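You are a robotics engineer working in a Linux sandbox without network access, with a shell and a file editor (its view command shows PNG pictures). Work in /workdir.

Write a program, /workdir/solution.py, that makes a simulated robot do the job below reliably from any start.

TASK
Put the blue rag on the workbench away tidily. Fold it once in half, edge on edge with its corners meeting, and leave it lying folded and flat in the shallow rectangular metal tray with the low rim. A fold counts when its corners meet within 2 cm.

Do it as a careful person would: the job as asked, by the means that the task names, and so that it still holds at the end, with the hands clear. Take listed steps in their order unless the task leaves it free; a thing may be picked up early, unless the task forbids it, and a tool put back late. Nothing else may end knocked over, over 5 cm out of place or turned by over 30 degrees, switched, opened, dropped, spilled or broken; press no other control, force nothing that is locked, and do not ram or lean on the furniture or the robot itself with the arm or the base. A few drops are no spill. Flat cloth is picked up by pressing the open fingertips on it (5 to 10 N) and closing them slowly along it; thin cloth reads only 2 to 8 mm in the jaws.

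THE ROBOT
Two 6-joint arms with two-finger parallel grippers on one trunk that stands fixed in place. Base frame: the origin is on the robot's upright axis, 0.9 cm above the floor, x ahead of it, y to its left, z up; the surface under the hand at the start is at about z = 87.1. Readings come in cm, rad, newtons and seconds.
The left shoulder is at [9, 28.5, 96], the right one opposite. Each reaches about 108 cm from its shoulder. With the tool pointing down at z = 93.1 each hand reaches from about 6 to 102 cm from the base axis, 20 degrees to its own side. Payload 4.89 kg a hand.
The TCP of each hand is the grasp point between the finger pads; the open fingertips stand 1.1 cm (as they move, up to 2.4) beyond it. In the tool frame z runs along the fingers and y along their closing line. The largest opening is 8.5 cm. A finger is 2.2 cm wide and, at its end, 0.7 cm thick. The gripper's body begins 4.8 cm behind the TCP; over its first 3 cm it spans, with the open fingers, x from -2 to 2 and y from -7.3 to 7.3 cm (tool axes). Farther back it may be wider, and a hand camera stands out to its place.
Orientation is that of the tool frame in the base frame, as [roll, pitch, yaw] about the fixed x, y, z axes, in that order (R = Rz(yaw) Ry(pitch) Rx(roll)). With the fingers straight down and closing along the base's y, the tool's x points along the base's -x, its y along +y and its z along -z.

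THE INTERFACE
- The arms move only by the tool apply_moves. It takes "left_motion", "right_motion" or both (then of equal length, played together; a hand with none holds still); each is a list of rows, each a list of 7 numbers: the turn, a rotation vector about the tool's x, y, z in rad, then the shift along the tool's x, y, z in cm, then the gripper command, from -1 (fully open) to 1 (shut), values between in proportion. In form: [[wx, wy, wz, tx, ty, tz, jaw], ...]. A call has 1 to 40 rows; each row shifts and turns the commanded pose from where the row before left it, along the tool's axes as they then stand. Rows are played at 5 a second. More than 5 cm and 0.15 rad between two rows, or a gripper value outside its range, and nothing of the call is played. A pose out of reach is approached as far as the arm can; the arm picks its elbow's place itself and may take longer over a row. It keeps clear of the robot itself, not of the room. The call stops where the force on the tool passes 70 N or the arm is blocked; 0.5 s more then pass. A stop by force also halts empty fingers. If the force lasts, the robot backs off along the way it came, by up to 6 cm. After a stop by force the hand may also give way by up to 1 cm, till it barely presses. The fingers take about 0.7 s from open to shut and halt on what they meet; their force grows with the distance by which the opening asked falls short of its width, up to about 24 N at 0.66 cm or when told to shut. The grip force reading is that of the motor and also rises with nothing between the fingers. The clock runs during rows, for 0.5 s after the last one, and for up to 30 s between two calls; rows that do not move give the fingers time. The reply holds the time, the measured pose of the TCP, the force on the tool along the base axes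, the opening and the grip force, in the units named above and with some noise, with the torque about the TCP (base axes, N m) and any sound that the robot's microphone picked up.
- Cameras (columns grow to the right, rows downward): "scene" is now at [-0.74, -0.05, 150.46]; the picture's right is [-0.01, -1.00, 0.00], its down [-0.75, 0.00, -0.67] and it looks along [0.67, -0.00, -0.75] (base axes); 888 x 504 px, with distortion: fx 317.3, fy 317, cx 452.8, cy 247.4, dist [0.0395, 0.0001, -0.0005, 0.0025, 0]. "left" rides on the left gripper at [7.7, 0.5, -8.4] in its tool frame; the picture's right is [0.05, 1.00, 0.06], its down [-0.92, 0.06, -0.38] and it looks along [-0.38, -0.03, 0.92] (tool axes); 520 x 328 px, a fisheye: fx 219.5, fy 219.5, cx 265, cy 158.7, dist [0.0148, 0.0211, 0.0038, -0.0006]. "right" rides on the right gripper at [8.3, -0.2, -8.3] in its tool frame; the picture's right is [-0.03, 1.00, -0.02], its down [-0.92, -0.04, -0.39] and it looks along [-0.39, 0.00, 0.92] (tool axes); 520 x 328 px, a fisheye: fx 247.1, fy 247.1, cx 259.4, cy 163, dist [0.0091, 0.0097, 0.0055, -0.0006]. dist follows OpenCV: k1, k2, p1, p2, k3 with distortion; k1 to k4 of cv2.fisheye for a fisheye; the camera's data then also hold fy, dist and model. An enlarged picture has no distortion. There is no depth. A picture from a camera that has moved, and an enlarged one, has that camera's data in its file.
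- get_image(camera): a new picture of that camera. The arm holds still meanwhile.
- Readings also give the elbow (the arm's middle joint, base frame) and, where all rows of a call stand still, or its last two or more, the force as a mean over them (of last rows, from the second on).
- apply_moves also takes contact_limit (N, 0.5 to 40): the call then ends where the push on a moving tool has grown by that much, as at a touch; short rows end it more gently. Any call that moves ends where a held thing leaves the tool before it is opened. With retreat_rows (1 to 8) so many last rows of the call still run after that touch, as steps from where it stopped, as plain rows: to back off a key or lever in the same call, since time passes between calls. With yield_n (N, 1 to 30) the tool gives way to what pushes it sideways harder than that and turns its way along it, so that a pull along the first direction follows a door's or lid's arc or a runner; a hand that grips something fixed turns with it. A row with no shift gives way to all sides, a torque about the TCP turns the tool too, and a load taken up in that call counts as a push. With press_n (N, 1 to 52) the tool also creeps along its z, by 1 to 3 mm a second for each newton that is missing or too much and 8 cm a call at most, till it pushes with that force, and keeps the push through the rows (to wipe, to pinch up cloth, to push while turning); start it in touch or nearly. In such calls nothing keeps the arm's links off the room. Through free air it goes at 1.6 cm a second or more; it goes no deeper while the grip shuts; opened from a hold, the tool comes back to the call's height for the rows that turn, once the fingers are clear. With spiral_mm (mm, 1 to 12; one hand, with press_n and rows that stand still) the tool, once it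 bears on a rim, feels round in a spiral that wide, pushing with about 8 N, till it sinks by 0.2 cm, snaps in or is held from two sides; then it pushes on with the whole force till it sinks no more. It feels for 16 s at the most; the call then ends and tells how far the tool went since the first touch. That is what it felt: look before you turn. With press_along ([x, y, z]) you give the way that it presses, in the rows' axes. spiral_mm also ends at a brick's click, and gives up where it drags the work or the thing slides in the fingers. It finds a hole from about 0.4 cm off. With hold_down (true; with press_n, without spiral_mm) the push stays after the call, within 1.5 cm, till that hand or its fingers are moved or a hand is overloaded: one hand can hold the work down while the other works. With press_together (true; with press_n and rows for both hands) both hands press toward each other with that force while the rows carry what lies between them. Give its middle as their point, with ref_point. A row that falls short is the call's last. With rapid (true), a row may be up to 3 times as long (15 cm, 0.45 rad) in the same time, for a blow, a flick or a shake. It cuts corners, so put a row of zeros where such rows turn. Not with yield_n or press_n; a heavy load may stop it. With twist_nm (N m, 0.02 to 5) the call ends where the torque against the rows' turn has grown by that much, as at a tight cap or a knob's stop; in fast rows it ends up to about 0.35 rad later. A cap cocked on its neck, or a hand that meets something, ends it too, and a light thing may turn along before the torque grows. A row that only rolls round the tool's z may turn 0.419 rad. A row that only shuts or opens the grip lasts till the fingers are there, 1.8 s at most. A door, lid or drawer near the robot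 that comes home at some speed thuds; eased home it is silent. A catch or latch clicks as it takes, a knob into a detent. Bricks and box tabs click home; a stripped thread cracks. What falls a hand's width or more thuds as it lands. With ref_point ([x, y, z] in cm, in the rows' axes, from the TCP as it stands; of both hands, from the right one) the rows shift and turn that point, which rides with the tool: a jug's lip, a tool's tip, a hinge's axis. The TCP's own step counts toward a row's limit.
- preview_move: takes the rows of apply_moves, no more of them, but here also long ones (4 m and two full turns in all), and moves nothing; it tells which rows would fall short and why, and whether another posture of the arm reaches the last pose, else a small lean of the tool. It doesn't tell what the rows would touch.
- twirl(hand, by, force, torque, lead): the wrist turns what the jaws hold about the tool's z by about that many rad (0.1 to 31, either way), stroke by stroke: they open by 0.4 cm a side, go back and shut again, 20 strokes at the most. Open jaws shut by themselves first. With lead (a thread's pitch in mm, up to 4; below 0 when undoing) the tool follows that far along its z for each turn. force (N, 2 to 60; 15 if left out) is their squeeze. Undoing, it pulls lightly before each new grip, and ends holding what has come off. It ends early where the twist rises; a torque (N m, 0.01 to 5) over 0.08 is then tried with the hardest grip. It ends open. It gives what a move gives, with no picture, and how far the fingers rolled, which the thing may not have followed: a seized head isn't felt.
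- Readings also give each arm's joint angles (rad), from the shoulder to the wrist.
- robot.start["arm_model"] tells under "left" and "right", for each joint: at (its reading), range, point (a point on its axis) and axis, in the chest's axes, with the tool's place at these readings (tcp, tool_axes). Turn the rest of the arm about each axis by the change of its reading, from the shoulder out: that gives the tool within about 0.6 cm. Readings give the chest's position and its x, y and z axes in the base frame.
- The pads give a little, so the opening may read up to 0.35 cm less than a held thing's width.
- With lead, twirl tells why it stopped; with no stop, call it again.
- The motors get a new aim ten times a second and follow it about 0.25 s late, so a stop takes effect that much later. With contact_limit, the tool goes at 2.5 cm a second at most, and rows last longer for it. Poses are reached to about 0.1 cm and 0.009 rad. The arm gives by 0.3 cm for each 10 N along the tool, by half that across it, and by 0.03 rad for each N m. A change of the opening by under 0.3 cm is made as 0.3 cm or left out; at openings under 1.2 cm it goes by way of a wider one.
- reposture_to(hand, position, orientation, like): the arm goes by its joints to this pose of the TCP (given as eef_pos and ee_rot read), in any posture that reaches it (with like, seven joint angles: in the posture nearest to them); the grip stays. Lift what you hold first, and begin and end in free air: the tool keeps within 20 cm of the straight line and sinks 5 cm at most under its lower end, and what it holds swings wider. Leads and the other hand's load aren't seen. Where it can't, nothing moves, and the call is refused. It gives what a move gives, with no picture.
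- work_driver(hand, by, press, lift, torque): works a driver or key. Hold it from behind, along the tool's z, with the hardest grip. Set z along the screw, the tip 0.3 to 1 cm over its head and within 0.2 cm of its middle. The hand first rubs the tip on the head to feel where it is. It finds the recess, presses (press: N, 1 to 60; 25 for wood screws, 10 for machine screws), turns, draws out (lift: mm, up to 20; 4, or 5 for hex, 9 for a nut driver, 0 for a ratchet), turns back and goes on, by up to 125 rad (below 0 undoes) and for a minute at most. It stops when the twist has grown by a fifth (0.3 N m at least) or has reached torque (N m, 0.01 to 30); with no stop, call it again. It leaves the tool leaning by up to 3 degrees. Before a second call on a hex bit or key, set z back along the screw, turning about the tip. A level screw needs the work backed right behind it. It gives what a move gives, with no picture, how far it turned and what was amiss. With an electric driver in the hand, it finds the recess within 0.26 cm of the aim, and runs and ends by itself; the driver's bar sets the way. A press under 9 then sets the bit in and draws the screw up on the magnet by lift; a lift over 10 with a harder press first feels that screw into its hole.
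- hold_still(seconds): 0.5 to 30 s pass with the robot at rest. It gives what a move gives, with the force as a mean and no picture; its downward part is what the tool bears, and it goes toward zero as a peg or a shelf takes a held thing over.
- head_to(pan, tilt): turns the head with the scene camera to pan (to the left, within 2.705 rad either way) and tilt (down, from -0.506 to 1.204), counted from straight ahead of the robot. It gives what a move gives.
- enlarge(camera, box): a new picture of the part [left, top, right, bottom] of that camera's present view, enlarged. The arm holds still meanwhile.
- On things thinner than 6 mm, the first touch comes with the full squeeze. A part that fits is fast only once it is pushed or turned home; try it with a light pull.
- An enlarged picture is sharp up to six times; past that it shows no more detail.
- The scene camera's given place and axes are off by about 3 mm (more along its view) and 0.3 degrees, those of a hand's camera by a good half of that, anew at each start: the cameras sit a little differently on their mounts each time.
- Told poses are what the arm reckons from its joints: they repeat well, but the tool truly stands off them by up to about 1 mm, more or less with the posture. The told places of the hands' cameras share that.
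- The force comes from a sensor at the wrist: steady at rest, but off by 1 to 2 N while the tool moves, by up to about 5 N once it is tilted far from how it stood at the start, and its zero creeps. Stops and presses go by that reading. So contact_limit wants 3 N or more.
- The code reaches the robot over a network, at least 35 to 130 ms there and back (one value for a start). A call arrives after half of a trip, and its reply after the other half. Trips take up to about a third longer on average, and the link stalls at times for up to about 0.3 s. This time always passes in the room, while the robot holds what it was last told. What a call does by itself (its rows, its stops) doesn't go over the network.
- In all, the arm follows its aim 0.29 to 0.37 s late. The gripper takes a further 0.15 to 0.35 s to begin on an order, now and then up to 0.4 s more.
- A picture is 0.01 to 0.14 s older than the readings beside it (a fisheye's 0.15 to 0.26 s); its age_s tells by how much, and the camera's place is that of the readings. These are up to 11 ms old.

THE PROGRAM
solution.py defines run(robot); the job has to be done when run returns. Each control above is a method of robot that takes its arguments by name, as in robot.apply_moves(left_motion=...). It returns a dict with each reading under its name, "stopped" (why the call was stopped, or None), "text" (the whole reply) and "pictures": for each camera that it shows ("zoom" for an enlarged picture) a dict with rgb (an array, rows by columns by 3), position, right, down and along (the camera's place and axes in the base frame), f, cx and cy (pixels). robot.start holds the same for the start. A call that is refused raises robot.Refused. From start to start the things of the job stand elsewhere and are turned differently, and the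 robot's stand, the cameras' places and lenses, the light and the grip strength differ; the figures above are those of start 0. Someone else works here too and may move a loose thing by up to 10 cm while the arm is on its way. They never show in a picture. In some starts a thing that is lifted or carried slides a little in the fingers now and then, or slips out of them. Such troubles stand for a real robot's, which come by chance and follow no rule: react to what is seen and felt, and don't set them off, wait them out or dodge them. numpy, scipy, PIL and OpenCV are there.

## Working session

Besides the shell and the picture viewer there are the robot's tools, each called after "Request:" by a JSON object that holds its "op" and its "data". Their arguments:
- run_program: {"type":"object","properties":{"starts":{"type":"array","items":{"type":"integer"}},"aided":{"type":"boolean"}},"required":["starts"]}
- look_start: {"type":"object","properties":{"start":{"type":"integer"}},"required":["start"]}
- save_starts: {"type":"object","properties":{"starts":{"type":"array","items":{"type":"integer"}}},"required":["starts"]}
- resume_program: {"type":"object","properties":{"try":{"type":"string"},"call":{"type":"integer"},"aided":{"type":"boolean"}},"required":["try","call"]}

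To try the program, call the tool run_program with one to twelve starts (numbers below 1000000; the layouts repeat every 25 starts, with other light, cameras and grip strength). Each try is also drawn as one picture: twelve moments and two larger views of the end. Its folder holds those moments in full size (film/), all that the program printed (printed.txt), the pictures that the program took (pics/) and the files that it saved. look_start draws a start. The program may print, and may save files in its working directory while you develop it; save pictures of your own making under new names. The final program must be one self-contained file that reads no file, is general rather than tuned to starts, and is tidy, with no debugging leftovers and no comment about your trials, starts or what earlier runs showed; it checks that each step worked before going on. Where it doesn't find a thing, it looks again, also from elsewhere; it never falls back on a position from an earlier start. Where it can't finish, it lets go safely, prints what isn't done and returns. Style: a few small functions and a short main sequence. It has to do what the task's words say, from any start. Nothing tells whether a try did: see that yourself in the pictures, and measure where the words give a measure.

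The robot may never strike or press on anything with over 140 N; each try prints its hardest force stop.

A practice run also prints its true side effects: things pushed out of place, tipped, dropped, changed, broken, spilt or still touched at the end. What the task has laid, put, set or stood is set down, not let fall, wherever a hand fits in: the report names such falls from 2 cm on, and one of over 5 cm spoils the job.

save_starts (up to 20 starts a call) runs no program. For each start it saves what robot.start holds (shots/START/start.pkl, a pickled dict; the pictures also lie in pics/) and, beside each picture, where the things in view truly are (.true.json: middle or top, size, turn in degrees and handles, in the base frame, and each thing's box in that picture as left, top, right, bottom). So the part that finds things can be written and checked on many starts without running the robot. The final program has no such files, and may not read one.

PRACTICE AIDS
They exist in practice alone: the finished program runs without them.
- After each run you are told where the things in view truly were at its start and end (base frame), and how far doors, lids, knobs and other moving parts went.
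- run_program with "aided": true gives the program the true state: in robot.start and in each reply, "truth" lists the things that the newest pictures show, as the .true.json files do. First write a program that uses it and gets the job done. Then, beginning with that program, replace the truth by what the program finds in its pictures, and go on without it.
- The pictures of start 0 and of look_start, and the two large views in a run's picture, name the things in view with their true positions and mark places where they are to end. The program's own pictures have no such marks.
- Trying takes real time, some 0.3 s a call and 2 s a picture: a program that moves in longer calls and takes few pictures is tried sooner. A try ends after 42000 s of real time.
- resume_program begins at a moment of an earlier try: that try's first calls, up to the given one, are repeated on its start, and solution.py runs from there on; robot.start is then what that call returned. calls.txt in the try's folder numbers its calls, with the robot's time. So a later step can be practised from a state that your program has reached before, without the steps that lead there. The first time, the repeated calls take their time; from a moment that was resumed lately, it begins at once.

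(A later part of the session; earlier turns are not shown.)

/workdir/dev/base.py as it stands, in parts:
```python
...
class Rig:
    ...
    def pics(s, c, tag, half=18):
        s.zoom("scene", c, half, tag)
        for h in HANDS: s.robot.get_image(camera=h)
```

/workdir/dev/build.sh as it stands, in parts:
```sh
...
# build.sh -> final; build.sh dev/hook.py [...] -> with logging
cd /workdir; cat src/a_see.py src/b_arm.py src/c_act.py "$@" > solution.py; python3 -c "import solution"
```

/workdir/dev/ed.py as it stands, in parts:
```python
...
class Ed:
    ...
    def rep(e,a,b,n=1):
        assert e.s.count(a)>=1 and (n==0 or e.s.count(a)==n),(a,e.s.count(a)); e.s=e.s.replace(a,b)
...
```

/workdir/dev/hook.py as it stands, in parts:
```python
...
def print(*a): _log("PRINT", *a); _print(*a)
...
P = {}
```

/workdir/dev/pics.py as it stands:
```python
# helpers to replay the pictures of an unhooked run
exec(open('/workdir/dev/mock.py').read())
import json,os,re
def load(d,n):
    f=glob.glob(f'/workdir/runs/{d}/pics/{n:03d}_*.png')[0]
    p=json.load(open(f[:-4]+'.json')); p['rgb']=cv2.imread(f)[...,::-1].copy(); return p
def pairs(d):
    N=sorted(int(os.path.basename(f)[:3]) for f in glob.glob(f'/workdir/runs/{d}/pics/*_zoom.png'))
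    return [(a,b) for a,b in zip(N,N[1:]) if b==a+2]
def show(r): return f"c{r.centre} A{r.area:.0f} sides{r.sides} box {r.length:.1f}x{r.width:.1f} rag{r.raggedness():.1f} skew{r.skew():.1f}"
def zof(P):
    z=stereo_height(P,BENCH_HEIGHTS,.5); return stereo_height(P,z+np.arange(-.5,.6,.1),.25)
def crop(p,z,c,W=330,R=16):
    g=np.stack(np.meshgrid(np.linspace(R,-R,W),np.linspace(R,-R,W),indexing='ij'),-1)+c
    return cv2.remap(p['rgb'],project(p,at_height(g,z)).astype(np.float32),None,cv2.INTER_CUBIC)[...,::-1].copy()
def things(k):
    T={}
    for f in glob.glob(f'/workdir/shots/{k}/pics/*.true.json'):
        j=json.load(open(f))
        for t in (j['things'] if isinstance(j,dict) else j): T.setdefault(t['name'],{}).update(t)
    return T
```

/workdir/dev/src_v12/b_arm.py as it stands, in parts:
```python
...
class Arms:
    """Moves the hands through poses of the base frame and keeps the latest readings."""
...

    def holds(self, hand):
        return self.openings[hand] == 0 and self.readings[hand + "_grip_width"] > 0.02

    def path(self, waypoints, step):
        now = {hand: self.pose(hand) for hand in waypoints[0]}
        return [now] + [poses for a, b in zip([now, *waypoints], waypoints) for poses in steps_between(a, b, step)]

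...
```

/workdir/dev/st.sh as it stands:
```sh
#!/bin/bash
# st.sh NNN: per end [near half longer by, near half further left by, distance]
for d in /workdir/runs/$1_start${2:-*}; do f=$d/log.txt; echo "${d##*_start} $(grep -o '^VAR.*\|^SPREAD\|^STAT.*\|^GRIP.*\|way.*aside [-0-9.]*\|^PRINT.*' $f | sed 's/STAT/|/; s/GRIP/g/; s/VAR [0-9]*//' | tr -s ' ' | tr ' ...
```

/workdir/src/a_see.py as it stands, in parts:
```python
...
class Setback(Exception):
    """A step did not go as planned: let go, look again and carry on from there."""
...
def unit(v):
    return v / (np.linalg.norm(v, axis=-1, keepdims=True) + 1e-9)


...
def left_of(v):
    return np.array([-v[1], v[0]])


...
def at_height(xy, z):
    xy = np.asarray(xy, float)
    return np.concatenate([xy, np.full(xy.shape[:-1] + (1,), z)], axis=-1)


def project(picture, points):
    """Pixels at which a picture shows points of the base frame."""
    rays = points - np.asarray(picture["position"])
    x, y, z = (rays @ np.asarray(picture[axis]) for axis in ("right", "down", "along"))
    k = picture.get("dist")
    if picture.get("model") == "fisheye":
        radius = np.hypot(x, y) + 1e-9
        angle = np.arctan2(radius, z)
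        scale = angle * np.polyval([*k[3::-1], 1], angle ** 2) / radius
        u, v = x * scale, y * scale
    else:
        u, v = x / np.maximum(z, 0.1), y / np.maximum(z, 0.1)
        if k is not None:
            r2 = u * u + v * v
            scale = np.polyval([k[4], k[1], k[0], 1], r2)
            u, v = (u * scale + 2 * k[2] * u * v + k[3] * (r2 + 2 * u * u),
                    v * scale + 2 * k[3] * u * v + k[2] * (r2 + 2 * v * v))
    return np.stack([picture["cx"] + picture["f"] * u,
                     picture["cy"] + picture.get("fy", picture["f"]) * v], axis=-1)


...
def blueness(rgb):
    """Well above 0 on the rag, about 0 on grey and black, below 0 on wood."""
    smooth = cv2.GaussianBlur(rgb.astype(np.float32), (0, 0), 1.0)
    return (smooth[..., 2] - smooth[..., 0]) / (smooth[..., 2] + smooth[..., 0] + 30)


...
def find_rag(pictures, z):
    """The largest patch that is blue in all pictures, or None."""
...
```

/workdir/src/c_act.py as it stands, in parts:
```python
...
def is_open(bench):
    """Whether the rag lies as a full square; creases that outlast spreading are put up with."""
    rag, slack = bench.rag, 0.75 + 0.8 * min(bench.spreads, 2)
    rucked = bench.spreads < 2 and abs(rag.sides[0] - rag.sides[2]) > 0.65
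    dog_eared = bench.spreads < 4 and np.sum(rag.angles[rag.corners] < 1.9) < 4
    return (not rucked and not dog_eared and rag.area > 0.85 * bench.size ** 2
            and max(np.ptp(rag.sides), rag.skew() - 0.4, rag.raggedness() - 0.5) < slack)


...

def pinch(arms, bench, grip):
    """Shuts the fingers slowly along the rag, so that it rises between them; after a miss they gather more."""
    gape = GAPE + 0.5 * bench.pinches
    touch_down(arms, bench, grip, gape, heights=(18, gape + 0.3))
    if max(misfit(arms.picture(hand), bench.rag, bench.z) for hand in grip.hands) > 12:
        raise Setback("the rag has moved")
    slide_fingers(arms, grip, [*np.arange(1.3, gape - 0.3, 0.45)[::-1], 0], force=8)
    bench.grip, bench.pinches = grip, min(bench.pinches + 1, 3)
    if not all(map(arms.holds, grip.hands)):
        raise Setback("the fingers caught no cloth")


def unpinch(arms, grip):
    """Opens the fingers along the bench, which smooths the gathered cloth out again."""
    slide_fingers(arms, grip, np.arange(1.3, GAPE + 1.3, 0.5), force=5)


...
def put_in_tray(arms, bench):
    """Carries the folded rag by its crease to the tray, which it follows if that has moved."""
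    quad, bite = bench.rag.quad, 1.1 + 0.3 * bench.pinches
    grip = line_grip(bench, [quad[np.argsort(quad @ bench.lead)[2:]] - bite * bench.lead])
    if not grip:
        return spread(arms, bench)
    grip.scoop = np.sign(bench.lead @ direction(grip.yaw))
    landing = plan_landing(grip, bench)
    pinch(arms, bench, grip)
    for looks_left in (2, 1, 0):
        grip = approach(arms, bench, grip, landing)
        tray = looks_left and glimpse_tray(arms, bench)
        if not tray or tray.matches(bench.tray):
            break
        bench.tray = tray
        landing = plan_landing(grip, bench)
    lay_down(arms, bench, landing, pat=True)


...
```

```bash
cd /workdir && export OMP_NUM_THREADS=1; for s in 450 454 457 462; do dev/st.sh 034 $s | sed 's/PRINT Setback: //g; s/; the commanded pose is now the measured one//; s/SPREAD/S/g' | cut -c1-640; done; cat dev/seq.py; N=7 W=205 python3 dev/seq.py runs/034_start454 runs/034_start462
```

```text
450 S the fingers caught no cloth S g 0.23 0.21 way -1 aside 4.5 g 0.17 0.17 | L [-0.1 -0.4 0.4] R [-0.4 -0.6 0.8] h1.4 way -1 aside 4.5 g 0.17 0.17 | L [ 0.2 -0.4 0.4] R [-0.2 -0.6 0.7] h1.0 PRINT The rag lies folded in the tray.  box 24.4x12.5 rag1.0 margin 1.8 
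454 S g 0.14 0.14 way -1 aside 3.0 g 0.29 0.22 | L [ 0.1 -1.3 1.3] R [-2.2 -1. 2.4] h1.3 S g 0.14 S g 0.14 0.14 S g 0.29 0.14 S g 0.11 0.25 S the fingers caught no cloth S g 0.32 0.22 S g 0.14 0.14 way -1 aside 3.0 g 0.14 0.22 | L [-0.2 0.2 0.5] R [-0.1 0.3 0.7] h1.7 way -1 aside 3.0 g 0.14 0.14 | L [ 0.3 -0. 0.4] R [ 0.2 -0.2 0.9] h1.4 PRINT The rag lies folded in the tray.  box 24.8x12.2 rag0.9 margin 1.9 
457 S g 0.12 0.2 stopped in row 3 (left hand): the held thing left the tool S g 0.71 0.24 way -1 aside 1.5 g 0.2 0.2 | L [-0.1 -0.4 0.5] R [-0.1 0.2 0.3] h1.3 way -1 aside 1.5 g 0.2 0.2 | L [ 0.2 -0.8 0.8] R [-0.1 -0.3 0.4] h0.9 PRINT The rag lies folded in the tray.  box 24.2x12.7 rag0.9 margin 2.0 
462 S g 0.16 0.23 way -1 aside 0.0 g 0.21 0.37 | L [0. 0.4 0.4] R [-0.1 -0.7 0.7] h0.9 way -1 aside 0.0 g 0.21 0.12 stopped in row 24 (right hand): the held thing left the tool S g 0.32 0.32 S g 0.21 S g 0.23 0.16 S g 0.28 S g 0.53 0.39 S g 0.39 S g 0.21 0.21 S g 0.48 0.23 way -1 aside 0.0 g 0.21 0.21 | L [-1. -1.8 2.3] R [-1.2 -1.5 2.1] h1.9 way -1 aside 0.0 g 0.21 0.21 | L [ 1.2 -0.7 1.7] R [-0.3 -1.8 1.8] h1.4 PRINT The rag lies folded in the tray.  box 24.5x12.0 rag0.8 margin 1.2 
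# seq.py 024_start228:2-9 ... plan views with true corners (yellow) and the grip that followed (red)
exec(open('dev/mock.py').read())
import re,os
ims=[];N=int(os.environ.get('N',8));W=int(os.environ.get('W',220))
for a in sys.argv[1:]:
    d,r=a.split(':'); L=pickle.load(open('runs/'+d+'/looks.pkl','rb')); lo,hi=map(int,r.split('-')); G={}; k=0
    for l in open('runs/'+d+'/log.txt'):
        if l.startswith('rag_pictures'): k=int(l.split()[1])
        if 'press_n' in l and k not in G: G[k]=[eval(x) for x in re.findall(r' [lr](\[[-0-9., ]*\])',l)]
    for k in range(lo,hi+1):
        if k>=len(L): ims.append(ims[0]*0); continue
        p,near,z,tr=L[k]; im=plan_view(p[-1],z).copy(); px=lambda q:tuple(((np.array(q)[:2]-PLAN_ORIGIN)/CELL).astype(int))
        for c in eval(tr or '[]'): cv2.circle(im,px(c),3,(255,255,0),-1)
        for q in G.get(k,[]): cv2.circle(im,px(q),5,(255,0,0),2)
        im=np.rot90(cv2.getRectSubPix(im,(240,240),tuple(map(float,px(near)))))[:,::-1]; im=cv2.resize(np.ascontiguousarray(im[...,::-1]),(W,W),interpolation=cv2.INTER_AREA)
        cv2.putText(im,d[-3:]+':'+str(k),(3,12),0,.45,(0,0,255),1); ims.append(im)
while len(ims)%N: ims.append(ims[0]*0)
cv2.imwrite('dev/s.png',np.vstack([np.hstack(ims[k:k+N]) for k in range(0,len(ims),N)]))Traceback (most recent call last):
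  File "/workdir/dev/seq.py", line 6, in <module>
    d,r=a.split(':'); L=pickle.load(open('runs/'+d+'/looks.pkl','rb')); lo,hi=map(int,r.split('-')); G={}; k=0
    ^^^
ValueError: not enough values to unpack (expected 2, got 1)
```

```bash
cd /workdir && export OMP_NUM_THREADS=1; N=6 W=240 python3 dev/seq.py 034_start450:1-2 034_start454:1-3 034_start457:1-1; grep "^look c\|^PINCH" runs/034_start450/log.txt | head -2 | cut -c1-170; grep -A8 -m1 "^PINCH" runs/034_start450/log.txt | tail -6 | cut -c1-190; echo;  grep "^look c\|^PINCH\|TRUE" runs/034_start454/log.txt | awk '/TRUE/{t=$0;next}{if(t)print t; t=""; print}' | head -8 | cut -c1-170; echo; grep -m1 -B4 "^PRINT" runs/034_start457/log.txt | cut -c1-250; grep -m1 -B8 "^PRINT" runs/034_start462/log.txt | cut -c1-250
```

```text
look c[72.  10.2] A549 sides[22.8 23.5 23.1 23.6] box 24.6x24.2 rag1.0 skew0.2 ang[83 85 96 91] open False folded False margin -35.7 z 87.5 size 24.1
PINCH [61.6  8.6] yaw 0.11 span 17.8 tilt 0.0
  22 t=16.5 n=12 {'contact_limit': 4} l[60.55, 18.47, 89.69] F[ 0.5 -0.1  1.6] w2.21 g0.1 r[62.75, -1.44, 89.62] F[0.1 0.2 1.5] w2.25 g0.3
  22 TRUE [[61.4, -3.4, 87.1], [85.2, -0.8, 87.2], [82.7, 23.3, 87.1], [58.9, 20.6, 87.1]] h0.2 1.0 MEET [23.9 24. ]
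misfit 1.6
misfit 2.0
  25 t=19.8 n=11 {'press_n': 8} l[60.69, 17.41, 89.67] F[-0.5  1.6  7.6] w0.17 g66.9 r[62.61, -0.4, 89.61] F[ 0.1 -1.3  7.4] w0.0 g54.0
  25 TRUE [[61.2, -1.3, 87.1], [84.6, -0.7, 87.2], [82.2, 23.4, 87.1], [59.1, 18.8, 87.2]] h1.0 0.97 MEET [24.2 20.2]

  1 TRUE [[62.1, -14.3, 87.5], [80.1, -15.7, 87.5], [85.8, 7.6, 87.5], [62.2, 9.9, 87.6]] h3.3 0.92 MEET [18.1 23.7]
look c[72.8 -1.5] A489 sides[17.6 23.3 22.8 23.7] box 25.3x23.1 rag2.0 skew0.9 ang[96 89 81 54] open False folded False margin -29.2 z 88.0 size 23.6
PINCH [63.4 -2.1] yaw -0.00 span 17.9 tilt 0.0
  31 TRUE [[58.9, -13.9, 87.6], [81.5, -14.9, 87.8], [82.4, 8.9, 87.5], [59.1, 9.0, 87.5]] h1.6 0.99 MEET [22.6 23.3]
look c[70.6 -2.1] A538 sides[22.5 23.1 23.  22.4] box 24.3x24.1 rag1.4 skew0.1 ang[84 96 97 90] open True folded False margin -28.8 z 87.6 size 23.6
PINCH [70.4 -2.6] yaw -0.02 span 18.7 tilt 0.0
  49 TRUE [[72.7, -14.5, 88.2], [74.9, -13.5, 88.2], [73.4, 10.1, 88.2], [73.5, 8.8, 88.1]] h1.3 0.53 MEET [2.4 1.3]
look c[68.4 -1.8] A281 sides[12.2 22.7 11.7 22.8] box 24.8x12.7 rag1.3 skew1.2 ang[105 105  94  84 101] open False folded False margin -29.7 z 87.6 size 23.8

  25 TRUE [[64.4, 0.2, 87.3], [88.0, 1.2, 87.3], [79.3, 10.9, 87.5], [62.7, 20.3, 87.3]] h3.0 0.8 MEET [13.  20.2]
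GRIP 0.12 0.2
  26 t=23.1 n=20  l[65.46, 19.31, 94.02] F[-0.1 -0.2 -0.6] w0.09 g0.0 r[66.97, 1.25, 93.96] F[-0.1  0.  -0.2] w0.2 g33.8 stopped in row 3 (left hand): the held thing left the tool; the commanded pose is now the measured one
  26 TRUE [[65.8, 0.7, 90.8], [88.2, 1.2, 87.3], [79.4, 10.8, 87.5], [62.0, 20.4, 87.4]] h4.9 0.79 MEET [13.  20.3]
PRINT Setback: stopped in row 3 (left hand): the held thing left the tool; the commanded pose is now the measured one
  66 t=108.1 n=12 {'contact_limit': 4} l[66.87, 11.13, 90.03] F[0.  0.1 1.6] w2.16 g0.0 r[66.85, -8.17, 89.94] F[-0.6 -0.3  0.4] w2.23 g0.0
misfit 0.0
misfit 0.0
  69 t=111.3 n=11 {'press_n': 8} l[67.88, 11.04, 90.0] F[-2.3 -1.3  7. ] w0.21 g30.8 r[67.91, -8.17, 89.99] F[-1.3 -0.3  8. ] w0.12 g30.0
  69 TRUE [[78.7, -11.1, 87.5], [78.5, -10.4, 87.7], [78.3, 12.8, 87.7], [78.5, 13.1, 87.5]] h0.7 0.49 MEET [0.8 0.4]
GRIP 0.21 0.12
  70 t=116.9 n=24  l[64.91, -11.04, 104.7] F[0.  0.3 0. ] w0.21 g31.0 r[82.53, -18.88, 104.72] F[-0.6  0.  -0.1] w0.0 g22.6 stopped in row 24 (right hand): the held thing left the tool; the commanded pose is now the measured one
  70 TRUE [[76.6, -14.1, 87.5], [75.5, -13.5, 87.6], [61.8, -8.6, 92.3], [62.7, -10.9, 91.4]] h15.4 0.15 MEET [1.3 2.6]
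PRINT Setback: stopped in row 24 (right hand): the held thing left the tool; the commanded pose is now the measured one
```

View /workdir/dev/s.png

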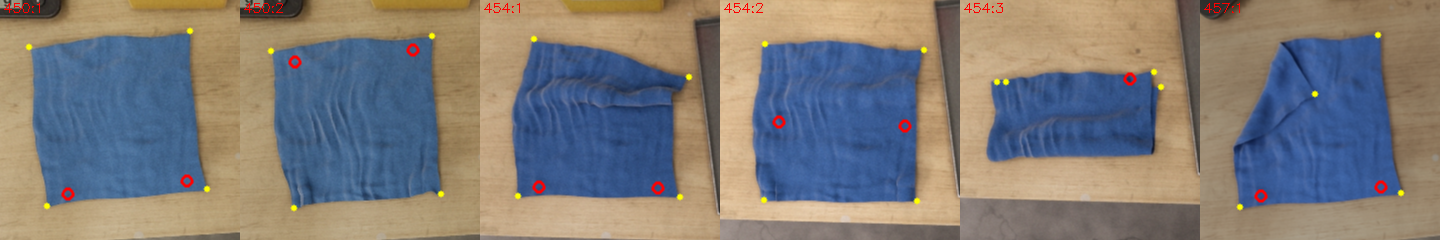

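```bash
cd /workdir && export OMP_NUM_THREADS=1; cat > dev/t21.py <<'E'
# grip reading vs slip, by kind of pinch
import glob,re,numpy as np
from collections import defaultdict
R=defaultdict(list); cre=[]
for f in sorted(glob.glob('runs/0[23][0-9]_*/log.txt')):
    if int(f[5:8])<22: continue
    L=open(f).read().split('\n'); kind=None; ns=0; prev=None
    for i,l in enumerate(L):
        if l.startswith(('SPREAD','FOLD','PUT_IN')): kind=l[:4]; ns+=1
        if "'press_n': 8" in l:
            W=dict((h,(float(w),eval(p))) for h,p,w in re.findall(r' ([lr])(\[[^\]]*\]) F\[[^\]]*\] w([-0-9.]+)',l)); slip=set()
            for m in L[i+1:]:
                if m.startswith(('look','LET_GO')) or 'press_n' in m: break
                s=re.search(r'\((\w)\w+ hand\): the held thing left',m)
                if s: slip.add(s[1])
            for h,(w,p) in W.items():
                R[kind+('1' if kind=='SPRE' and ns==1 else '')].append((w,h in slip,h))
                if kind=='PUT_' and prev is not None and int(f[5:8])>=25:
                    C=np.array(prev); c=C[np.argsort(C[:,1])[[0,1] if h=='r' else [2,3]]]; cre.append((abs(c[:,0].mean()-p[0]),w,h in slip,c[:,0].mean()>p[0]))
        if 'TRUE' in l: prev=eval(l[l.index('[['):l.index(']]')+2])
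B=[-1,.02,.105,.125,.135,.145,.175,.25,.4,9]
print(B)
for k,v in R.items():
    w=np.array([x[0] for x in v]); s=np.array([x[1] for x in v]); print(k,len(v),[f'{a}/{b}' for a,b in zip(np.histogram(w[s],B)[0],np.histogram(w,B)[0])],''.join(x[2] for x in v if x[0]<.135))
c=np.array(cre)
for far in (0,1):
    print('hems far' if far else 'hems near',[f'{lo:.1f}: n{m.sum()} weak{(c[m,1]<.135).sum()} w{c[m,1].mean():.2f}' for lo in np.arange(9.6,11.6,.3) for m in [(c[:,0]>=lo)&(c[:,0]<lo+.3)&(c[:,3]==far)] if m.any()])
E
python3 dev/t21.py
cat > dev/t22.py <<'E'
# height along the side edges (from the two silhouettes) vs the gap of the fold that followed
exec(open('/workdir/dev/pics.py').read())
rows=[]
for f in sorted(glob.glob('runs/*/looks.pkl')):
    d=f.split('/')[1]
    if int(d[:3]) not in (22,25,26,33,34): continue
    L=pickle.load(open(f,'rb')); k=None; k0=None
    for l in open(f'runs/{d}/log.txt'):
        if l.startswith('rag_pictures'): k=int(l.split()[1])
        if l.startswith('FOLD'): k0=k
        if l.startswith('STAT') and k0 is not None:
            v=np.array(re.findall(r'-?\d+\.\d*',l),float); P,near,z,tr=L[k0]
            rows.append(dict(d=d,k=k0,P=P,z=z,C=np.array(eval(tr)),L=v[:3],R=v[3:6])); k0=None
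pickle.dump(rows,open('/tmp/open.pkl','wb')); print(len(rows))
E
python3 dev/t22.py
```

```text
[-1, 0.02, 0.105, 0.125, 0.135, 0.145, 0.175, 0.25, 0.4, 9]
FOLD 234 ['0/0', '0/0', '1/1', '0/0', '0/2', '0/92', '0/107', '1/21', '0/11'] l
SPRE 524 ['0/10', '1/2', '0/9', '2/8', '0/9', '0/134', '0/138', '0/149', '3/65'] rlllrlrlrlrrrrrrrllrlrlllrlll
PUT_ 164 ['0/0', '0/1', '1/2', '0/0', '0/5', '0/74', '0/79', '0/3', '0/0'] rrr
SPRE1 58 ['0/1', '0/0', '1/2', '0/0', '0/5', '0/26', '0/19', '0/5', '0/0'] rrl
hems near ['9.9: n11 weak0 w0.17', '10.2: n20 weak0 w0.17', '10.5: n20 weak2 w0.16', '10.8: n1 weak0 w0.17']
hems far ['9.6: n9 weak0 w0.21', '9.9: n18 weak0 w0.19', '10.2: n31 weak0 w0.18', '10.5: n20 weak1 w0.17', '10.8: n3 weak0 w0.16']
57
```

```bash
cd /workdir && export OMP_NUM_THREADS=1; cat > dev/t23.py <<'E'
exec(open('/workdir/dev/pics.py').read())
R=pickle.load(open('/tmp/open.pkl','rb')); out=[]
def profile(P,z,r,a,b):
    t=np.linspace(.04,.96,47); n=-left_of(unit(b-a)); off=np.arange(-3,3,.05)
    pts=(a+t[:,None]*(b-a))[:,None]+off[:,None]*n; E=[];S=[]
    for p in P:
        v=blueness(cv2.remap(np.asarray(p['rgb'],np.uint8),project(p,at_height(pts,z)).astype(np.float32),None,cv2.INTER_LINEAR))
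        E.append((v>.13).sum(1)*.05-3); c=np.array(p['position']); S.append((pts[:,60]-c[:2])@n/(c[2]-z))
    return (E[0]-E[1])/(S[0]-S[1])
for x in R:
    r=find_rag(x['P'],x['z']); q=r.quad
    for nm,a,b,s in (('R',q[0],q[1],0),('L',q[2],q[3],2)):
        h=profile(x['P'],x['z'],r,a,b)[::1 if nm=='R' else -1]; h=ndimage.gaussian_filter1d(h,.7); dx=r.sides[s]*.02
        ex=np.hypot(dx,np.diff(h))-dx
        out.append((x['d'],x['k'],nm,x[nm][0],np.ptp(h),ex[:23].sum()-ex[23:].sum(),r.sides[s]-r.sides[2-s],h-np.median(h)))
g=np.array([o[3] for o in out]); print('sd',g.std().round(2),'corr',np.corrcoef(g,[o[5] for o in out])[0,1].round(2))
for o in sorted(out,key=lambda o:-o[4])[:22]: print(o[0][9:],o[1],o[2],'gap %.1f ptp %.1f near-far %.2f ds %.1f'%o[3:7],''.join(str(int(np.clip(v*6+.5,0,9))) for v in o[7]))
print('others',[(o[0][9:],o[2],float(o[3]),round(float(o[4]),1)) for o in sorted(out,key=lambda o:-o[4])[22:] if abs(o[3])>.8]); print(np.percentile([o[4] for o in out],[10,50,75]))
# crease bite vs change
B=[]
for f in sorted(glob.glob('runs/0[23][0-9]_*/log.txt')):
    if int(f[5:8])<25: continue
    st=None;bite=None
    for l in open(f):
        if l.startswith(('SPREAD','FOLD','PUT_IN')): kind=l[:4]
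        if l.startswith('PRINT'): bite=None
        if "'press_n': 8" in l and kind=='PUT_':
            C=np.array(prev); bite=[abs(C[np.argsort(C[:,1])[k]][:,0].mean()-eval(p)[0]) for k,p in zip(([2,3],[0,1]),re.findall(r' [lr](\[[^\]]*\])',l))]
        if 'TRUE' in l: prev=eval(l[l.index('[['):l.index(']]')+2])
        if l.startswith('STAT'):
            v=np.array(re.findall(r'-?\d+\.\d*',l),float)
            if bite and st is not None and len(bite)==2 and max(st[2],st[5])<2: B+=[(bite[0],v[0]-st[0],v[2]-st[2]),(bite[1],v[3]-st[3],v[5]-st[5])]
            st=v;bite=None
B=np.array(B); print([f'{lo:.1f}: n{m.sum()} d{B[m,1].mean():.2f}+-{B[m,1].std():.2f} gap{B[m,2].mean():+.2f}' for lo in np.arange(9.3,11.2,.3) for m in [(B[:,0]>=lo)&(B[:,0]<lo+.3)] if m.any()])
E
python3 dev/t23.py
```

```text
sd 0.52 corr 0.14
179 2 R gap 0.2 ptp 2.2 near-far -1.63 ds 0.4 11122322110000000000000000000011357887400000000
454 2 R gap -2.2 ptp 2.1 near-far -0.84 ds -0.5 11124544210000000000000000000123579999852000000
279 2 R gap -0.3 ptp 1.5 near-far -0.56 ds -0.3 11111111110000000000000000000012356776421000000
405 2 R gap -0.2 ptp 1.5 near-far 0.78 ds -0.6 12478874210000122100000000000000011100000000000
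250 5 R gap -0.3 ptp 1.2 near-far -0.13 ds 0.1 11100000000000000000000000000000000000000001345
182 2 L gap 0.4 ptp 1.2 near-far 0.29 ds -0.7 00012356543211111000000000000111000000000000000
452 2 R gap -0.2 ptp 1.1 near-far 0.23 ds 0.0 22234554210000001100000000000000001100000000000
277 2 R gap -0.1 ptp 1.1 near-far 0.14 ds -0.3 11123444321110000000000000000000001100000000000
447 2 R gap 0.9 ptp 1.1 near-far 0.08 ds -0.2 22334444321000000000000000000000000010000000000
457 3 L gap -0.1 ptp 1.1 near-far 0.22 ds -0.4 00001245543221111100000000000000000000000000000
457 3 R gap -0.1 ptp 1.0 near-far 0.16 ds 0.4 11123443321111111000000000000000000100000000000
450 3 R gap -0.4 ptp 1.0 near-far 0.20 ds -0.1 11123454321000000000000000000000000000000000011
179 2 L gap 0.9 ptp 1.0 near-far 0.18 ds -0.4 00123333321111000000000000111000000000000000000
282 2 R gap -0.1 ptp 1.0 near-far 0.15 ds 0.3 11123444321100011100000000000000001100000000000
391247 3 R gap -0.2 ptp 1.0 near-far 0.24 ds -0.2 00001234433344443200000000000000000100000000000
452 2 L gap 0.0 ptp 0.9 near-far 0.05 ds -0.0 11112234332111112211000000000000000000000000000
177 2 R gap 0.2 ptp 0.9 near-far 0.15 ds 0.2 11122344421000000000000000000000111110000000000
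422 2 R gap -0.3 ptp 0.9 near-far 0.18 ds -0.3 12233443211122221100000000000000000110000000000
258 6 L gap -0.9 ptp 0.9 near-far 0.05 ds 0.6 11100000000000000001122211112210000000000000000
447 2 L gap 0.0 ptp 0.9 near-far 0.08 ds 0.2 10000112333321111110000000000000000000000000000
282 2 L gap 0.1 ptp 0.8 near-far -0.09 ds -0.3 00000011110000000000000011111122210000110000000
397 3 L gap 0.3 ptp 0.8 near-far 0.17 ds 0.3 00012334332100011100000110000000000000000000000
others [('397', 'R', 0.9, 0.8), ('397', 'R', 1.4, 0.8), ('462', 'L', -1.0, 0.7), ('462', 'R', -1.2, 0.7), ('460', 'L', -0.9, 0.6), ('177', 'L', 0.9, 0.5), ('253', 'R', -0.9, 0.5), ('261', 'L', -1.0, 0.4), ('456', 'L', 1.0, 0.4), ('451', 'L', -1.0, 0.4), ('286', 'L', -1.0, 0.3)]
[0.4 0.6 0.8]
['9.3: n4 d0.30+-0.37 gap+0.07', '9.6: n5 d0.28+-0.13 gap-0.10', '9.9: n24 d-0.02+-0.47 gap+0.10', '10.2: n45 d0.11+-0.27 gap+0.18', '10.5: n28 d0.05+-0.29 gap+0.14', '10.8: n4 d-0.07+-0.29 gap+0.30']
```

```bash
cd /workdir && python3 - <<'E'
import sys; sys.path.insert(0,'dev')
from ed import Ed
with Ed('src/b_arm.py') as e:
    e.rep('''    def holds(self, hand):
        return self.openings[hand] == 0 and self.readings[hand + "_grip_width"] > 0.02''','''    def holds(self, hand, firmly=False):
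        least = 0.135 if firmly else 0.02
        return self.openings[hand] == 0 and self.readings[hand + "_grip_width"] > least''')
with Ed('src/c_act.py') as e:
    e.rep("def pinch(arms, bench, grip):","def pinch(arms, bench, grip, firmly=True):")
    e.rep('''    if not all(map(arms.holds, grip.hands)):
        raise Setback("the fingers caught no cloth")''','''    if not all(arms.holds(hand, firmly) for hand in grip.hands):
        unpinch(arms, grip)
        raise Setback("the fingers caught too little cloth")''')
    e.rep('''    pinch(arms, bench, grip)
    if len(grip.hands) == 2:''','''    pinch(arms, bench, grip, firmly=False)
    if len(grip.hands) == 2:''')
    e.rep("bench.rag.quad, 1.1 + 0.3 * bench.pinches","bench.rag.quad, 1.3 + 0.3 * bench.pinches")
    e.rep("0.75 + 0.8 * min(bench.spreads, 2)","0.9 + 0.7 * min(bench.spreads, 2)")
E
cat > dev/var_miss.py <<'E'

# forces one miss per try: of the fold pinch or of the crease pinch
VAR={0:dict(miss=[1]),1:dict(miss=[2]),6:dict(miss=[1]),9:dict(miss=[2]),15:dict(miss=[2]),18:dict(miss=[2,3]),20:dict(miss=[1]),24:dict(miss=[1])}
_holds=Arms.holds; _cnt=[0]
def _h(self,hand,firmly=False):
    if firmly and hand=='left':
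        _cnt[0]+=1
        if _cnt[0] in P.get('miss',()): return False
    return _holds(self,hand,firmly)
Arms.holds=_h
E
dev/build.sh && OMP_NUM_THREADS=1 OPENBLAS_NUM_THREADS=1 python3 dev/dry.py > /tmp/dry.txt 2>&1; grep -c " ok " /tmp/dry.txt; grep -v " ok " /tmp/dry.txt | tail -5 | cut -c1-200; awk '{printf "%s:%s(%s) ", $1,$5,$3}' /tmp/dry.txt; dev/build.sh dev/hook.py dev/var_miss.py
```

```text
25
0:1(0.48) 1:1(0.34) 2:0(14.46) 3:1(0.11) 4:0(5.87) 5:0(15.05) 6:1(0.19) 7:0(11.17) 8:1(0.51) 9:1(0.46) 10:0(3.96) 11:1(0.44) 12:0(5.66) 13:0(11.38) 14:0(11.26) 15:1(0.56) 16:0(1.10) 17:0(1.73) 18:1(0.31) 19:0(6.34) 20:1(0.28) 21:0(0.91) 22:0(2.73) 23:0(9.15) 24:1(0.77) 
```

Request:
{"op": "run_program", "data": {"starts": [475,476,481,484,490,493,495,499,479,504], "aided": true}}

```text
start 475: the program ran to its end; ended at 154 s after 83 calls; force stops 0; side effects: none; picture: runs/035_start475/film.png
truly, at the start (base frame, cm): blue rag middle [72.2, 10.3, 87.1], its own corners [[61.4, -3.4, 87.1], [85.2, -0.8, 87.2], [82.7, 23.3, 87.1], [58.9, 20.6, 87.2]], 100% lying open; hatch lid pan top [75.8, -22.5, 87.2], turned -3.0 degrees; rough welded bracket middle [59.8, 48.4, 87.7], turned 4.0 degrees; hatch lid pan middle [75.8, -22.5, 87.9], turned -3.0 degrees; sander switch middle [77.8, 54.8, 91.3], turned to -0.0 degrees (shut 0.0, open 36.0); parts scale tare button middle [89.2, 21.2, 89.0], slid to -0.0 (shut 0.0, open 0.2); rough welded bracket middle [66.5, 67.4, 87.7], turned 44.0 degrees; sanding disc middle [88.3, 56.2, 99.6], turned to 0.0 degrees (shut 0.0, open 360.0)
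truly, at the end (base frame, cm): blue rag middle [75.2, -22.5, 87.6], its own corners [[88.2, -17.1, 87.5], [87.4, -17.1, 87.7], [63.3, -16.9, 87.6], [64.0, -16.5, 87.5]], 52% lying open; hatch lid pan top [75.8, -22.5, 87.2], turned -3.0 degrees; hatch lid pan middle [75.8, -22.5, 87.9], turned -3.0 degrees; hand brush middle [99.7, -14.1, 90.9], turned 7.0 degrees; parts bin middle [100.4, 1.1, 93.3], turned -90.0 degrees
truly, parts that move: sander switch turns from 0 (shut) to 36 (open) degrees: -0 at the start, -0 to -0 on the way, -0 at the end; parts scale tare button slides from 0 (shut) to 2 (open) mm: -0 at the start, -0 to -0 on the way, -0 at the end; sanding disc turns from 0 (shut) to 360 (open) degrees: 0 at the start, 0 to 0 on the way, 0 at the end; right workbench drawer slides from 0 (shut) to 385 (open) mm: 0 at the start, 0 to 0 on the way, 0 at the end
Setback: the fingers caught too little cloth
The rag lies folded in the tray.

start 476: the program ran to its end; ended at 133 s after 83 calls; force stops 0; side effects: none; picture: runs/035_start476/film.png
truly, at the start (base frame, cm): blue rag middle [73.1, -4.6, 88.0], its own corners [[60.1, -16.3, 88.0], [83.9, -17.7, 88.0], [85.6, 6.4, 88.0], [61.7, 7.8, 88.1]], 100% lying open; hatch lid pan top [70.7, -35.1, 88.1], turned -10.0 degrees; rough welded bracket middle [66.9, 36.2, 88.6], turned -19.0 degrees; hatch lid pan middle [70.7, -35.1, 88.7], turned -10.0 degrees; rough welded bracket middle [77.5, 45.0, 88.6], turned 5.0 degrees; sander switch middle [86.2, 38.3, 92.2], turned to -0.0 degrees (shut 0.0, open 36.0); sanding disc middle [96.8, 37.9, 100.4], turned to 0.0 degrees (shut 0.0, open 360.0)
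truly, at the end (base frame, cm): blue rag middle [70.5, -35.9, 88.6], its own corners [[83.8, -31.1, 88.4], [83.3, -32.6, 88.7], [59.4, -29.3, 88.6], [59.8, -28.6, 88.4]], 51% lying open; hatch lid pan top [70.7, -35.1, 88.1], turned -10.0 degrees; hatch lid pan middle [70.7, -35.1, 88.7], turned -10.0 degrees; hand brush middle [96.2, -31.0, 91.8], turned -2.0 degrees
truly, parts that move: sander switch turns from 0 (shut) to 36 (open) degrees: -0 at the start, -0 to -0 on the way, -0 at the end; sanding disc turns from 0 (shut) to 360 (open) degrees: 0 at the start, 0 to 0 on the way, 0 at the end; parts scale tare button slides from 0 (shut) to 2 (open) mm: -0 at the start, -0 to -0 on the way, -0 at the end; right workbench drawer slides from 0 (shut) to 385 (open) mm: 0 at the start, 0 to 0 on the way, 0 at the end
Setback: the fingers caught too little cloth
The rag lies folded in the tray.

start 481: the program ran to its end; ended at 165 s after 88 calls; force stops 0; side effects: none; picture: runs/035_start481/film.png
truly, at the start (base frame, cm): blue rag middle [79.9, -0.1, 89.0], its own corners [[67.8, -12.8, 89.0], [91.7, -12.3, 89.1], [91.5, 11.8, 89.0], [67.6, 11.4, 89.1]], 100% lying open; hatch lid pan top [76.0, -33.2, 89.1], turned -74.0 degrees; rough welded bracket middle [75.8, 39.1, 89.6], turned 35.0 degrees; hatch lid pan middle [76.0, -33.2, 89.8], turned -74.0 degrees; rough welded bracket middle [74.8, 56.7, 89.6], turned -11.0 degrees; sander switch middle [89.6, 43.6, 93.2], turned to -0.0 degrees (shut 0.0, open 36.0)
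truly, at the end (base frame, cm): blue rag middle [76.1, -33.6, 89.5], its own corners [[75.0, -47.4, 89.6], [74.7, -46.9, 89.4], [67.0, -24.1, 89.7], [66.8, -24.7, 89.8]], 52% lying open; hatch lid pan top [76.0, -33.2, 89.1], turned -74.0 degrees; hatch lid pan middle [76.0, -33.2, 89.8], turned -74.0 degrees; hand brush middle [104.9, -28.0, 92.8], turned 2.0 degrees
truly, parts that move: sander switch turns from 0 (shut) to 36 (open) degrees: -0 at the start, -0 to -0 on the way, -0 at the end; parts scale tare button slides from 0 (shut) to 2 (open) mm: -0 at the start, -0 to -0 on the way, -0 at the end; sanding disc turns from 0 (shut) to 360 (open) degrees: 0 at the start, 0 to 0 on the way, 0 at the end; right workbench drawer slides from 0 (shut) to 385 (open) mm: 0 at the start, 0 to 0 on the way, 0 at the end
Setback: the fingers caught too little cloth
The rag lies folded in the tray.

start 484: the program ran to its end; ended at 131 s after 83 calls; force stops 0; side effects: none; picture: runs/035_start484/film.png
truly, at the start (base frame, cm): blue rag middle [78.0, 1.3, 87.8], its own corners [[65.9, -11.3, 87.8], [89.8, -11.0, 87.8], [89.6, 13.2, 87.8], [65.7, 12.8, 87.8]], 100% lying open; hatch lid pan top [73.4, -28.9, 87.9], turned -79.0 degrees; hatch lid pan middle [73.4, -28.9, 88.5], turned -79.0 degrees; rough welded bracket middle [70.4, 36.5, 88.3], turned 64.0 degrees
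truly, at the end (base frame, cm): blue rag middle [73.6, -29.0, 88.5], its own corners [[70.9, -42.5, 88.3], [70.1, -42.2, 88.2], [65.4, -18.5, 88.6], [66.5, -18.8, 88.4]], 52% lying open; hatch lid pan top [73.4, -28.9, 87.9], turned -79.0 degrees; hatch lid pan middle [73.4, -28.9, 88.5], turned -79.0 degrees; hand brush middle [103.0, -24.7, 91.6], turned 2.0 degrees
truly, parts that move: parts scale tare button slides from 0 (shut) to 2 (open) mm: -0 at the start, -0 to -0 on the way, -0 at the end; sanding disc turns from 0 (shut) to 360 (open) degrees: 0 at the start, 0 to 0 on the way, 0 at the end; sander switch turns from 0 (shut) to 36 (open) degrees: -0 at the start, -0 to -0 on the way, -0 at the end; right workbench drawer slides from 0 (shut) to 385 (open) mm: 0 at the start, 0 to 0 on the way, 0 at the end
Setback: the fingers caught too little cloth
The rag lies folded in the tray.

start 490: the program ran to its end; ended at 142 s after 88 calls; force stops 0; side effects: none; picture: runs/035_start490/film.png
truly, at the start (base frame, cm): blue rag middle [74.9, 5.1, 88.1], its own corners [[63.6, -8.3, 88.1], [87.4, -6.5, 88.1], [85.7, 17.6, 88.1], [61.9, 15.8, 88.2]], 100% lying open; hatch lid pan top [70.7, -27.7, 88.2], turned -163.0 degrees; hatch lid pan middle [70.7, -27.7, 88.8], turned -163.0 degrees; rough welded bracket middle [72.5, 41.4, 88.7], turned -30.0 degrees; rough welded bracket middle [63.6, 63.0, 88.7], turned -43.0 degrees
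truly, at the end (base frame, cm): blue rag middle [70.3, -27.5, 88.6], its own corners [[81.2, -18.5, 88.5], [80.1, -18.6, 88.7], [57.1, -25.7, 88.5], [58.0, -25.0, 88.5]], 53% lying open; hatch lid pan top [70.7, -27.7, 88.2], turned -163.0 degrees; hatch lid pan middle [70.7, -27.7, 88.8], turned -163.0 degrees
truly, parts that move: sanding disc turns from 0 (shut) to 360 (open) degrees: 0 at the start, 0 to 0 on the way, 0 at the end; parts scale tare button slides from 0 (shut) to 2 (open) mm: -0 at the start, -0 to -0 on the way, -0 at the end; sander switch turns from 0 (shut) to 36 (open) degrees: -0 at the start, -0 to -0 on the way, -0 at the end; right workbench drawer slides from 0 (shut) to 385 (open) mm: 0 at the start, 0 to 0 on the way, 0 at the end
Setback: the fingers caught too little cloth
The rag lies folded in the tray.

start 493: the program ran to its end; ended at 685 s after 380 calls; force stops 0; side effects: none; picture: runs/035_start493/film.png
truly, at the start (base frame, cm): blue rag middle [75.6, -6.5, 87.7], its own corners [[62.8, -18.5, 87.7], [86.7, -19.4, 87.7], [87.9, 4.7, 87.7], [64.0, 5.7, 87.7]], 100% lying open; hatch lid pan top [64.8, -35.0, 87.8], turned -87.0 degrees; hatch lid pan middle [64.8, -35.0, 88.4], turned -87.0 degrees; rough welded bracket middle [70.0, 38.2, 88.2], turned -10.0 degrees; hand brush middle [98.9, -36.1, 91.5], turned -1.0 degrees; sander switch middle [87.9, 36.6, 91.9], turned to -0.0 degrees (shut 0.0, open 36.0); rough welded bracket middle [73.2, 52.2, 88.2], turned 2.0 degrees; parts bin middle [104.2, -21.5, 93.8], turned -95.0 degrees
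truly, at the end (base frame, cm): blue rag middle [65.2, -34.3, 88.3], its own corners [[59.0, -21.9, 88.3], [59.2, -23.2, 88.8], [60.8, -46.3, 88.1], [60.2, -44.7, 88.1]], 50% lying open; hatch lid pan top [64.8, -35.0, 87.8], turned -87.0 degrees; hatch lid pan middle [64.8, -35.0, 88.4], turned -87.0 degrees
truly, parts that move: sander switch turns from 0 (shut) to 36 (open) degrees: -0 at the start, -0 to -0 on the way, -0 at the end; sanding disc turns from 0 (shut) to 360 (open) degrees: 0 at the start, 0 to 0 on the way, 0 at the end; parts scale tare button slides from 0 (shut) to 2 (open) mm: -0 at the start, -0 to -0 on the way, -0 at the end; right workbench drawer slides from 0 (shut) to 385 (open) mm: 0 at the start, 0 to 0 on the way, 0 at the end
Setback: the fingers caught too little cloth
Setback: the fingers caught too little cloth
The rag lies folded in the tray.

start 495: the program ran to its end; ended at 164 s after 105 calls; force stops 0; side effects: none; picture: runs/035_start495/film.png
truly, at the start (base frame, cm): blue rag middle [72.8, -5.6, 88.0], its own corners [[59.7, -17.2, 88.0], [83.5, -18.8, 88.0], [85.4, 5.2, 88.0], [61.6, 6.9, 88.1]], 100% lying open; hatch lid pan top [62.8, -38.4, 88.1], turned -36.0 degrees; hatch lid pan middle [62.8, -38.4, 88.7], turned -36.0 degrees; rough welded bracket middle [68.3, 38.2, 88.6], turned 2.0 degrees; sander switch middle [86.3, 37.1, 92.2], turned to -0.0 degrees (shut 0.0, open 36.0); rough welded bracket middle [74.3, 54.0, 88.6], turned 7.0 degrees; sanding disc middle [96.9, 36.6, 100.4], turned to 0.0 degrees (shut 0.0, open 360.0)
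truly, at the end (base frame, cm): blue rag middle [62.3, -38.3, 88.5], its own corners [[75.9, -40.8, 88.8], [75.4, -40.2, 88.5], [55.1, -27.2, 88.4], [56.7, -27.3, 88.5]], 52% lying open; hatch lid pan top [62.8, -38.4, 88.1], turned -36.0 degrees; hatch lid pan middle [62.8, -38.4, 88.7], turned -36.0 degrees
truly, parts that move: sander switch turns from 0 (shut) to 36 (open) degrees: -0 at the start, -0 to -0 on the way, -0 at the end; sanding disc turns from 0 (shut) to 360 (open) degrees: 0 at the start, 0 to 0 on the way, 0 at the end; parts scale tare button slides from 0 (shut) to 2 (open) mm: -0 at the start, -0 to -0 on the way, -0 at the end; right workbench drawer slides from 0 (shut) to 385 (open) mm: 0 at the start, 0 to 0 on the way, 0 at the end
Setback: the fingers caught too little cloth
The rag lies folded in the tray.

start 499: the program ran to its end; ended at 127 s after 83 calls; force stops 0; side effects: none; picture: runs/035_start499/film.png
truly, at the start (base frame, cm): blue rag middle [79.3, 6.0, 87.4], its own corners [[67.8, -7.2, 87.4], [91.7, -5.8, 87.5], [90.4, 18.3, 87.4], [66.6, 16.9, 87.5]], 100% lying open; hatch lid pan top [78.4, -23.2, 87.5], turned -87.0 degrees; rough welded bracket middle [75.8, 43.8, 88.0], turned -29.0 degrees; hatch lid pan middle [78.4, -23.2, 88.2], turned -87.0 degrees; rough welded bracket middle [68.9, 58.4, 88.0], turned -13.0 degrees; sander switch middle [87.2, 50.1, 91.6], turned to -0.0 degrees (shut 0.0, open 36.0); sanding disc middle [97.7, 51.0, 99.9], turned to 0.0 degrees (shut 0.0, open 360.0); parts scale tare button middle [101.4, 26.5, 89.3], slid to -0.0 (shut 0.0, open 0.2)
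truly, at the end (base frame, cm): blue rag middle [78.2, -23.7, 87.9], its own corners [[73.7, -37.0, 87.9], [72.9, -36.0, 87.9], [72.2, -11.8, 88.1], [71.5, -13.0, 88.3]], 53% lying open; hatch lid pan top [78.4, -23.2, 87.5], turned -87.0 degrees; hatch lid pan middle [78.4, -23.2, 88.2], turned -87.0 degrees; hand brush middle [105.5, -19.5, 91.2], turned 5.0 degrees
truly, parts that move: sander switch turns from 0 (shut) to 36 (open) degrees: -0 at the start, -0 to -0 on the way, -0 at the end; sanding disc turns from 0 (shut) to 360 (open) degrees: 0 at the start, 0 to 0 on the way, 0 at the end; parts scale tare button slides from 0 (shut) to 2 (open) mm: -0 at the start, -0 to -0 on the way, -0 at the end; right workbench drawer slides from 0 (shut) to 385 (open) mm: 0 at the start, 0 to 0 on the way, 0 at the end
Setback: the fingers caught too little cloth
The rag lies folded in the tray.

start 479: the program ran to its end; ended at 536 s after 289 calls; force stops 0; side effects: none; picture: runs/035_start479/film.png
truly, at the start (base frame, cm): blue rag middle [73.4, -2.1, 87.8], its own corners [[62.1, -14.3, 87.5], [80.1, -15.7, 87.5], [85.8, 7.6, 87.5], [62.2, 9.9, 87.6]], 92% lying open; hatch lid pan top [75.2, -28.2, 87.6], turned 7.0 degrees; rough welded bracket middle [74.3, 38.4, 88.1], turned 31.0 degrees; hatch lid pan middle [75.2, -28.2, 88.3], turned 7.0 degrees; rough welded bracket middle [66.3, 55.1, 88.1], turned -12.0 degrees; sander switch middle [83.9, 42.2, 91.7], turned to -0.0 degrees (shut 0.0, open 36.0)
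truly, at the end (base frame, cm): blue rag middle [74.8, -28.2, 88.1], its own corners [[62.3, -24.4, 88.5], [85.1, -21.3, 87.9], [85.3, -21.2, 88.5], [62.6, -24.3, 88.8]], 50% lying open; hatch lid pan top [75.2, -28.2, 87.6], turned 7.0 degrees; hatch lid pan middle [75.2, -28.2, 88.3], turned 7.0 degrees; hand brush middle [99.5, -20.5, 91.3], turned 2.0 degrees
truly, parts that move: sander switch turns from 0 (shut) to 36 (open) degrees: -0 at the start, -0 to -0 on the way, -0 at the end; parts scale tare button slides from 0 (shut) to 2 (open) mm: -0 at the start, -0 to -0 on the way, -0 at the end; sanding disc turns from 0 (shut) to 360 (open) degrees: 0 at the start, 0 to 0 on the way, 0 at the end; right workbench drawer slides from 0 (shut) to 385 (open) mm: 0 at the start, 0 to 0 on the way, 0 at the end
Setback: the fingers caught too little cloth
The rag lies folded in the tray.

start 504: the program ran to its end; ended at 146 s after 86 calls; force stops 0; side effects: none; picture: runs/035_start504/film.png
truly, at the start (base frame, cm): blue rag middle [73.4, -2.1, 87.8], its own corners [[62.1, -14.2, 87.5], [80.1, -15.6, 87.5], [85.8, 7.7, 87.5], [62.2, 10.0, 87.6]], 92% lying open; hatch lid pan top [75.2, -28.1, 87.6], turned 7.0 degrees; hatch lid pan middle [75.2, -28.1, 88.3], turned 7.0 degrees; rough welded bracket middle [74.3, 38.5, 88.1], turned 31.0 degrees; hand brush middle [99.5, -20.4, 91.3], turned 2.0 degrees
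truly, at the end (base frame, cm): blue rag middle [75.3, -27.9, 88.1], its own corners [[87.1, -20.6, 88.1], [86.4, -20.6, 88.3], [62.8, -24.4, 88.2], [63.4, -23.7, 88.2]], 51% lying open; hatch lid pan top [75.2, -28.1, 87.6], turned 7.0 degrees; hatch lid pan middle [75.2, -28.1, 88.3], turned 7.0 degrees; hand brush middle [99.5, -20.4, 91.3], turned 2.0 degrees
truly, parts that move: parts scale tare button slides from 0 (shut) to 2 (open) mm: -0 at the start, -0 to -0 on the way, -0 at the end; sanding disc turns from 0 (shut) to 360 (open) degrees: 0 at the start, 0 to 0 on the way, 0 at the end; sander switch turns from 0 (shut) to 36 (open) degrees: -0 at the start, -0 to -0 on the way, -0 at the end; right workbench drawer slides from 0 (shut) to 385 (open) mm: 0 at the start, 0 to 0 on the way, 0 at the end
The rag lies folded in the tray.
```

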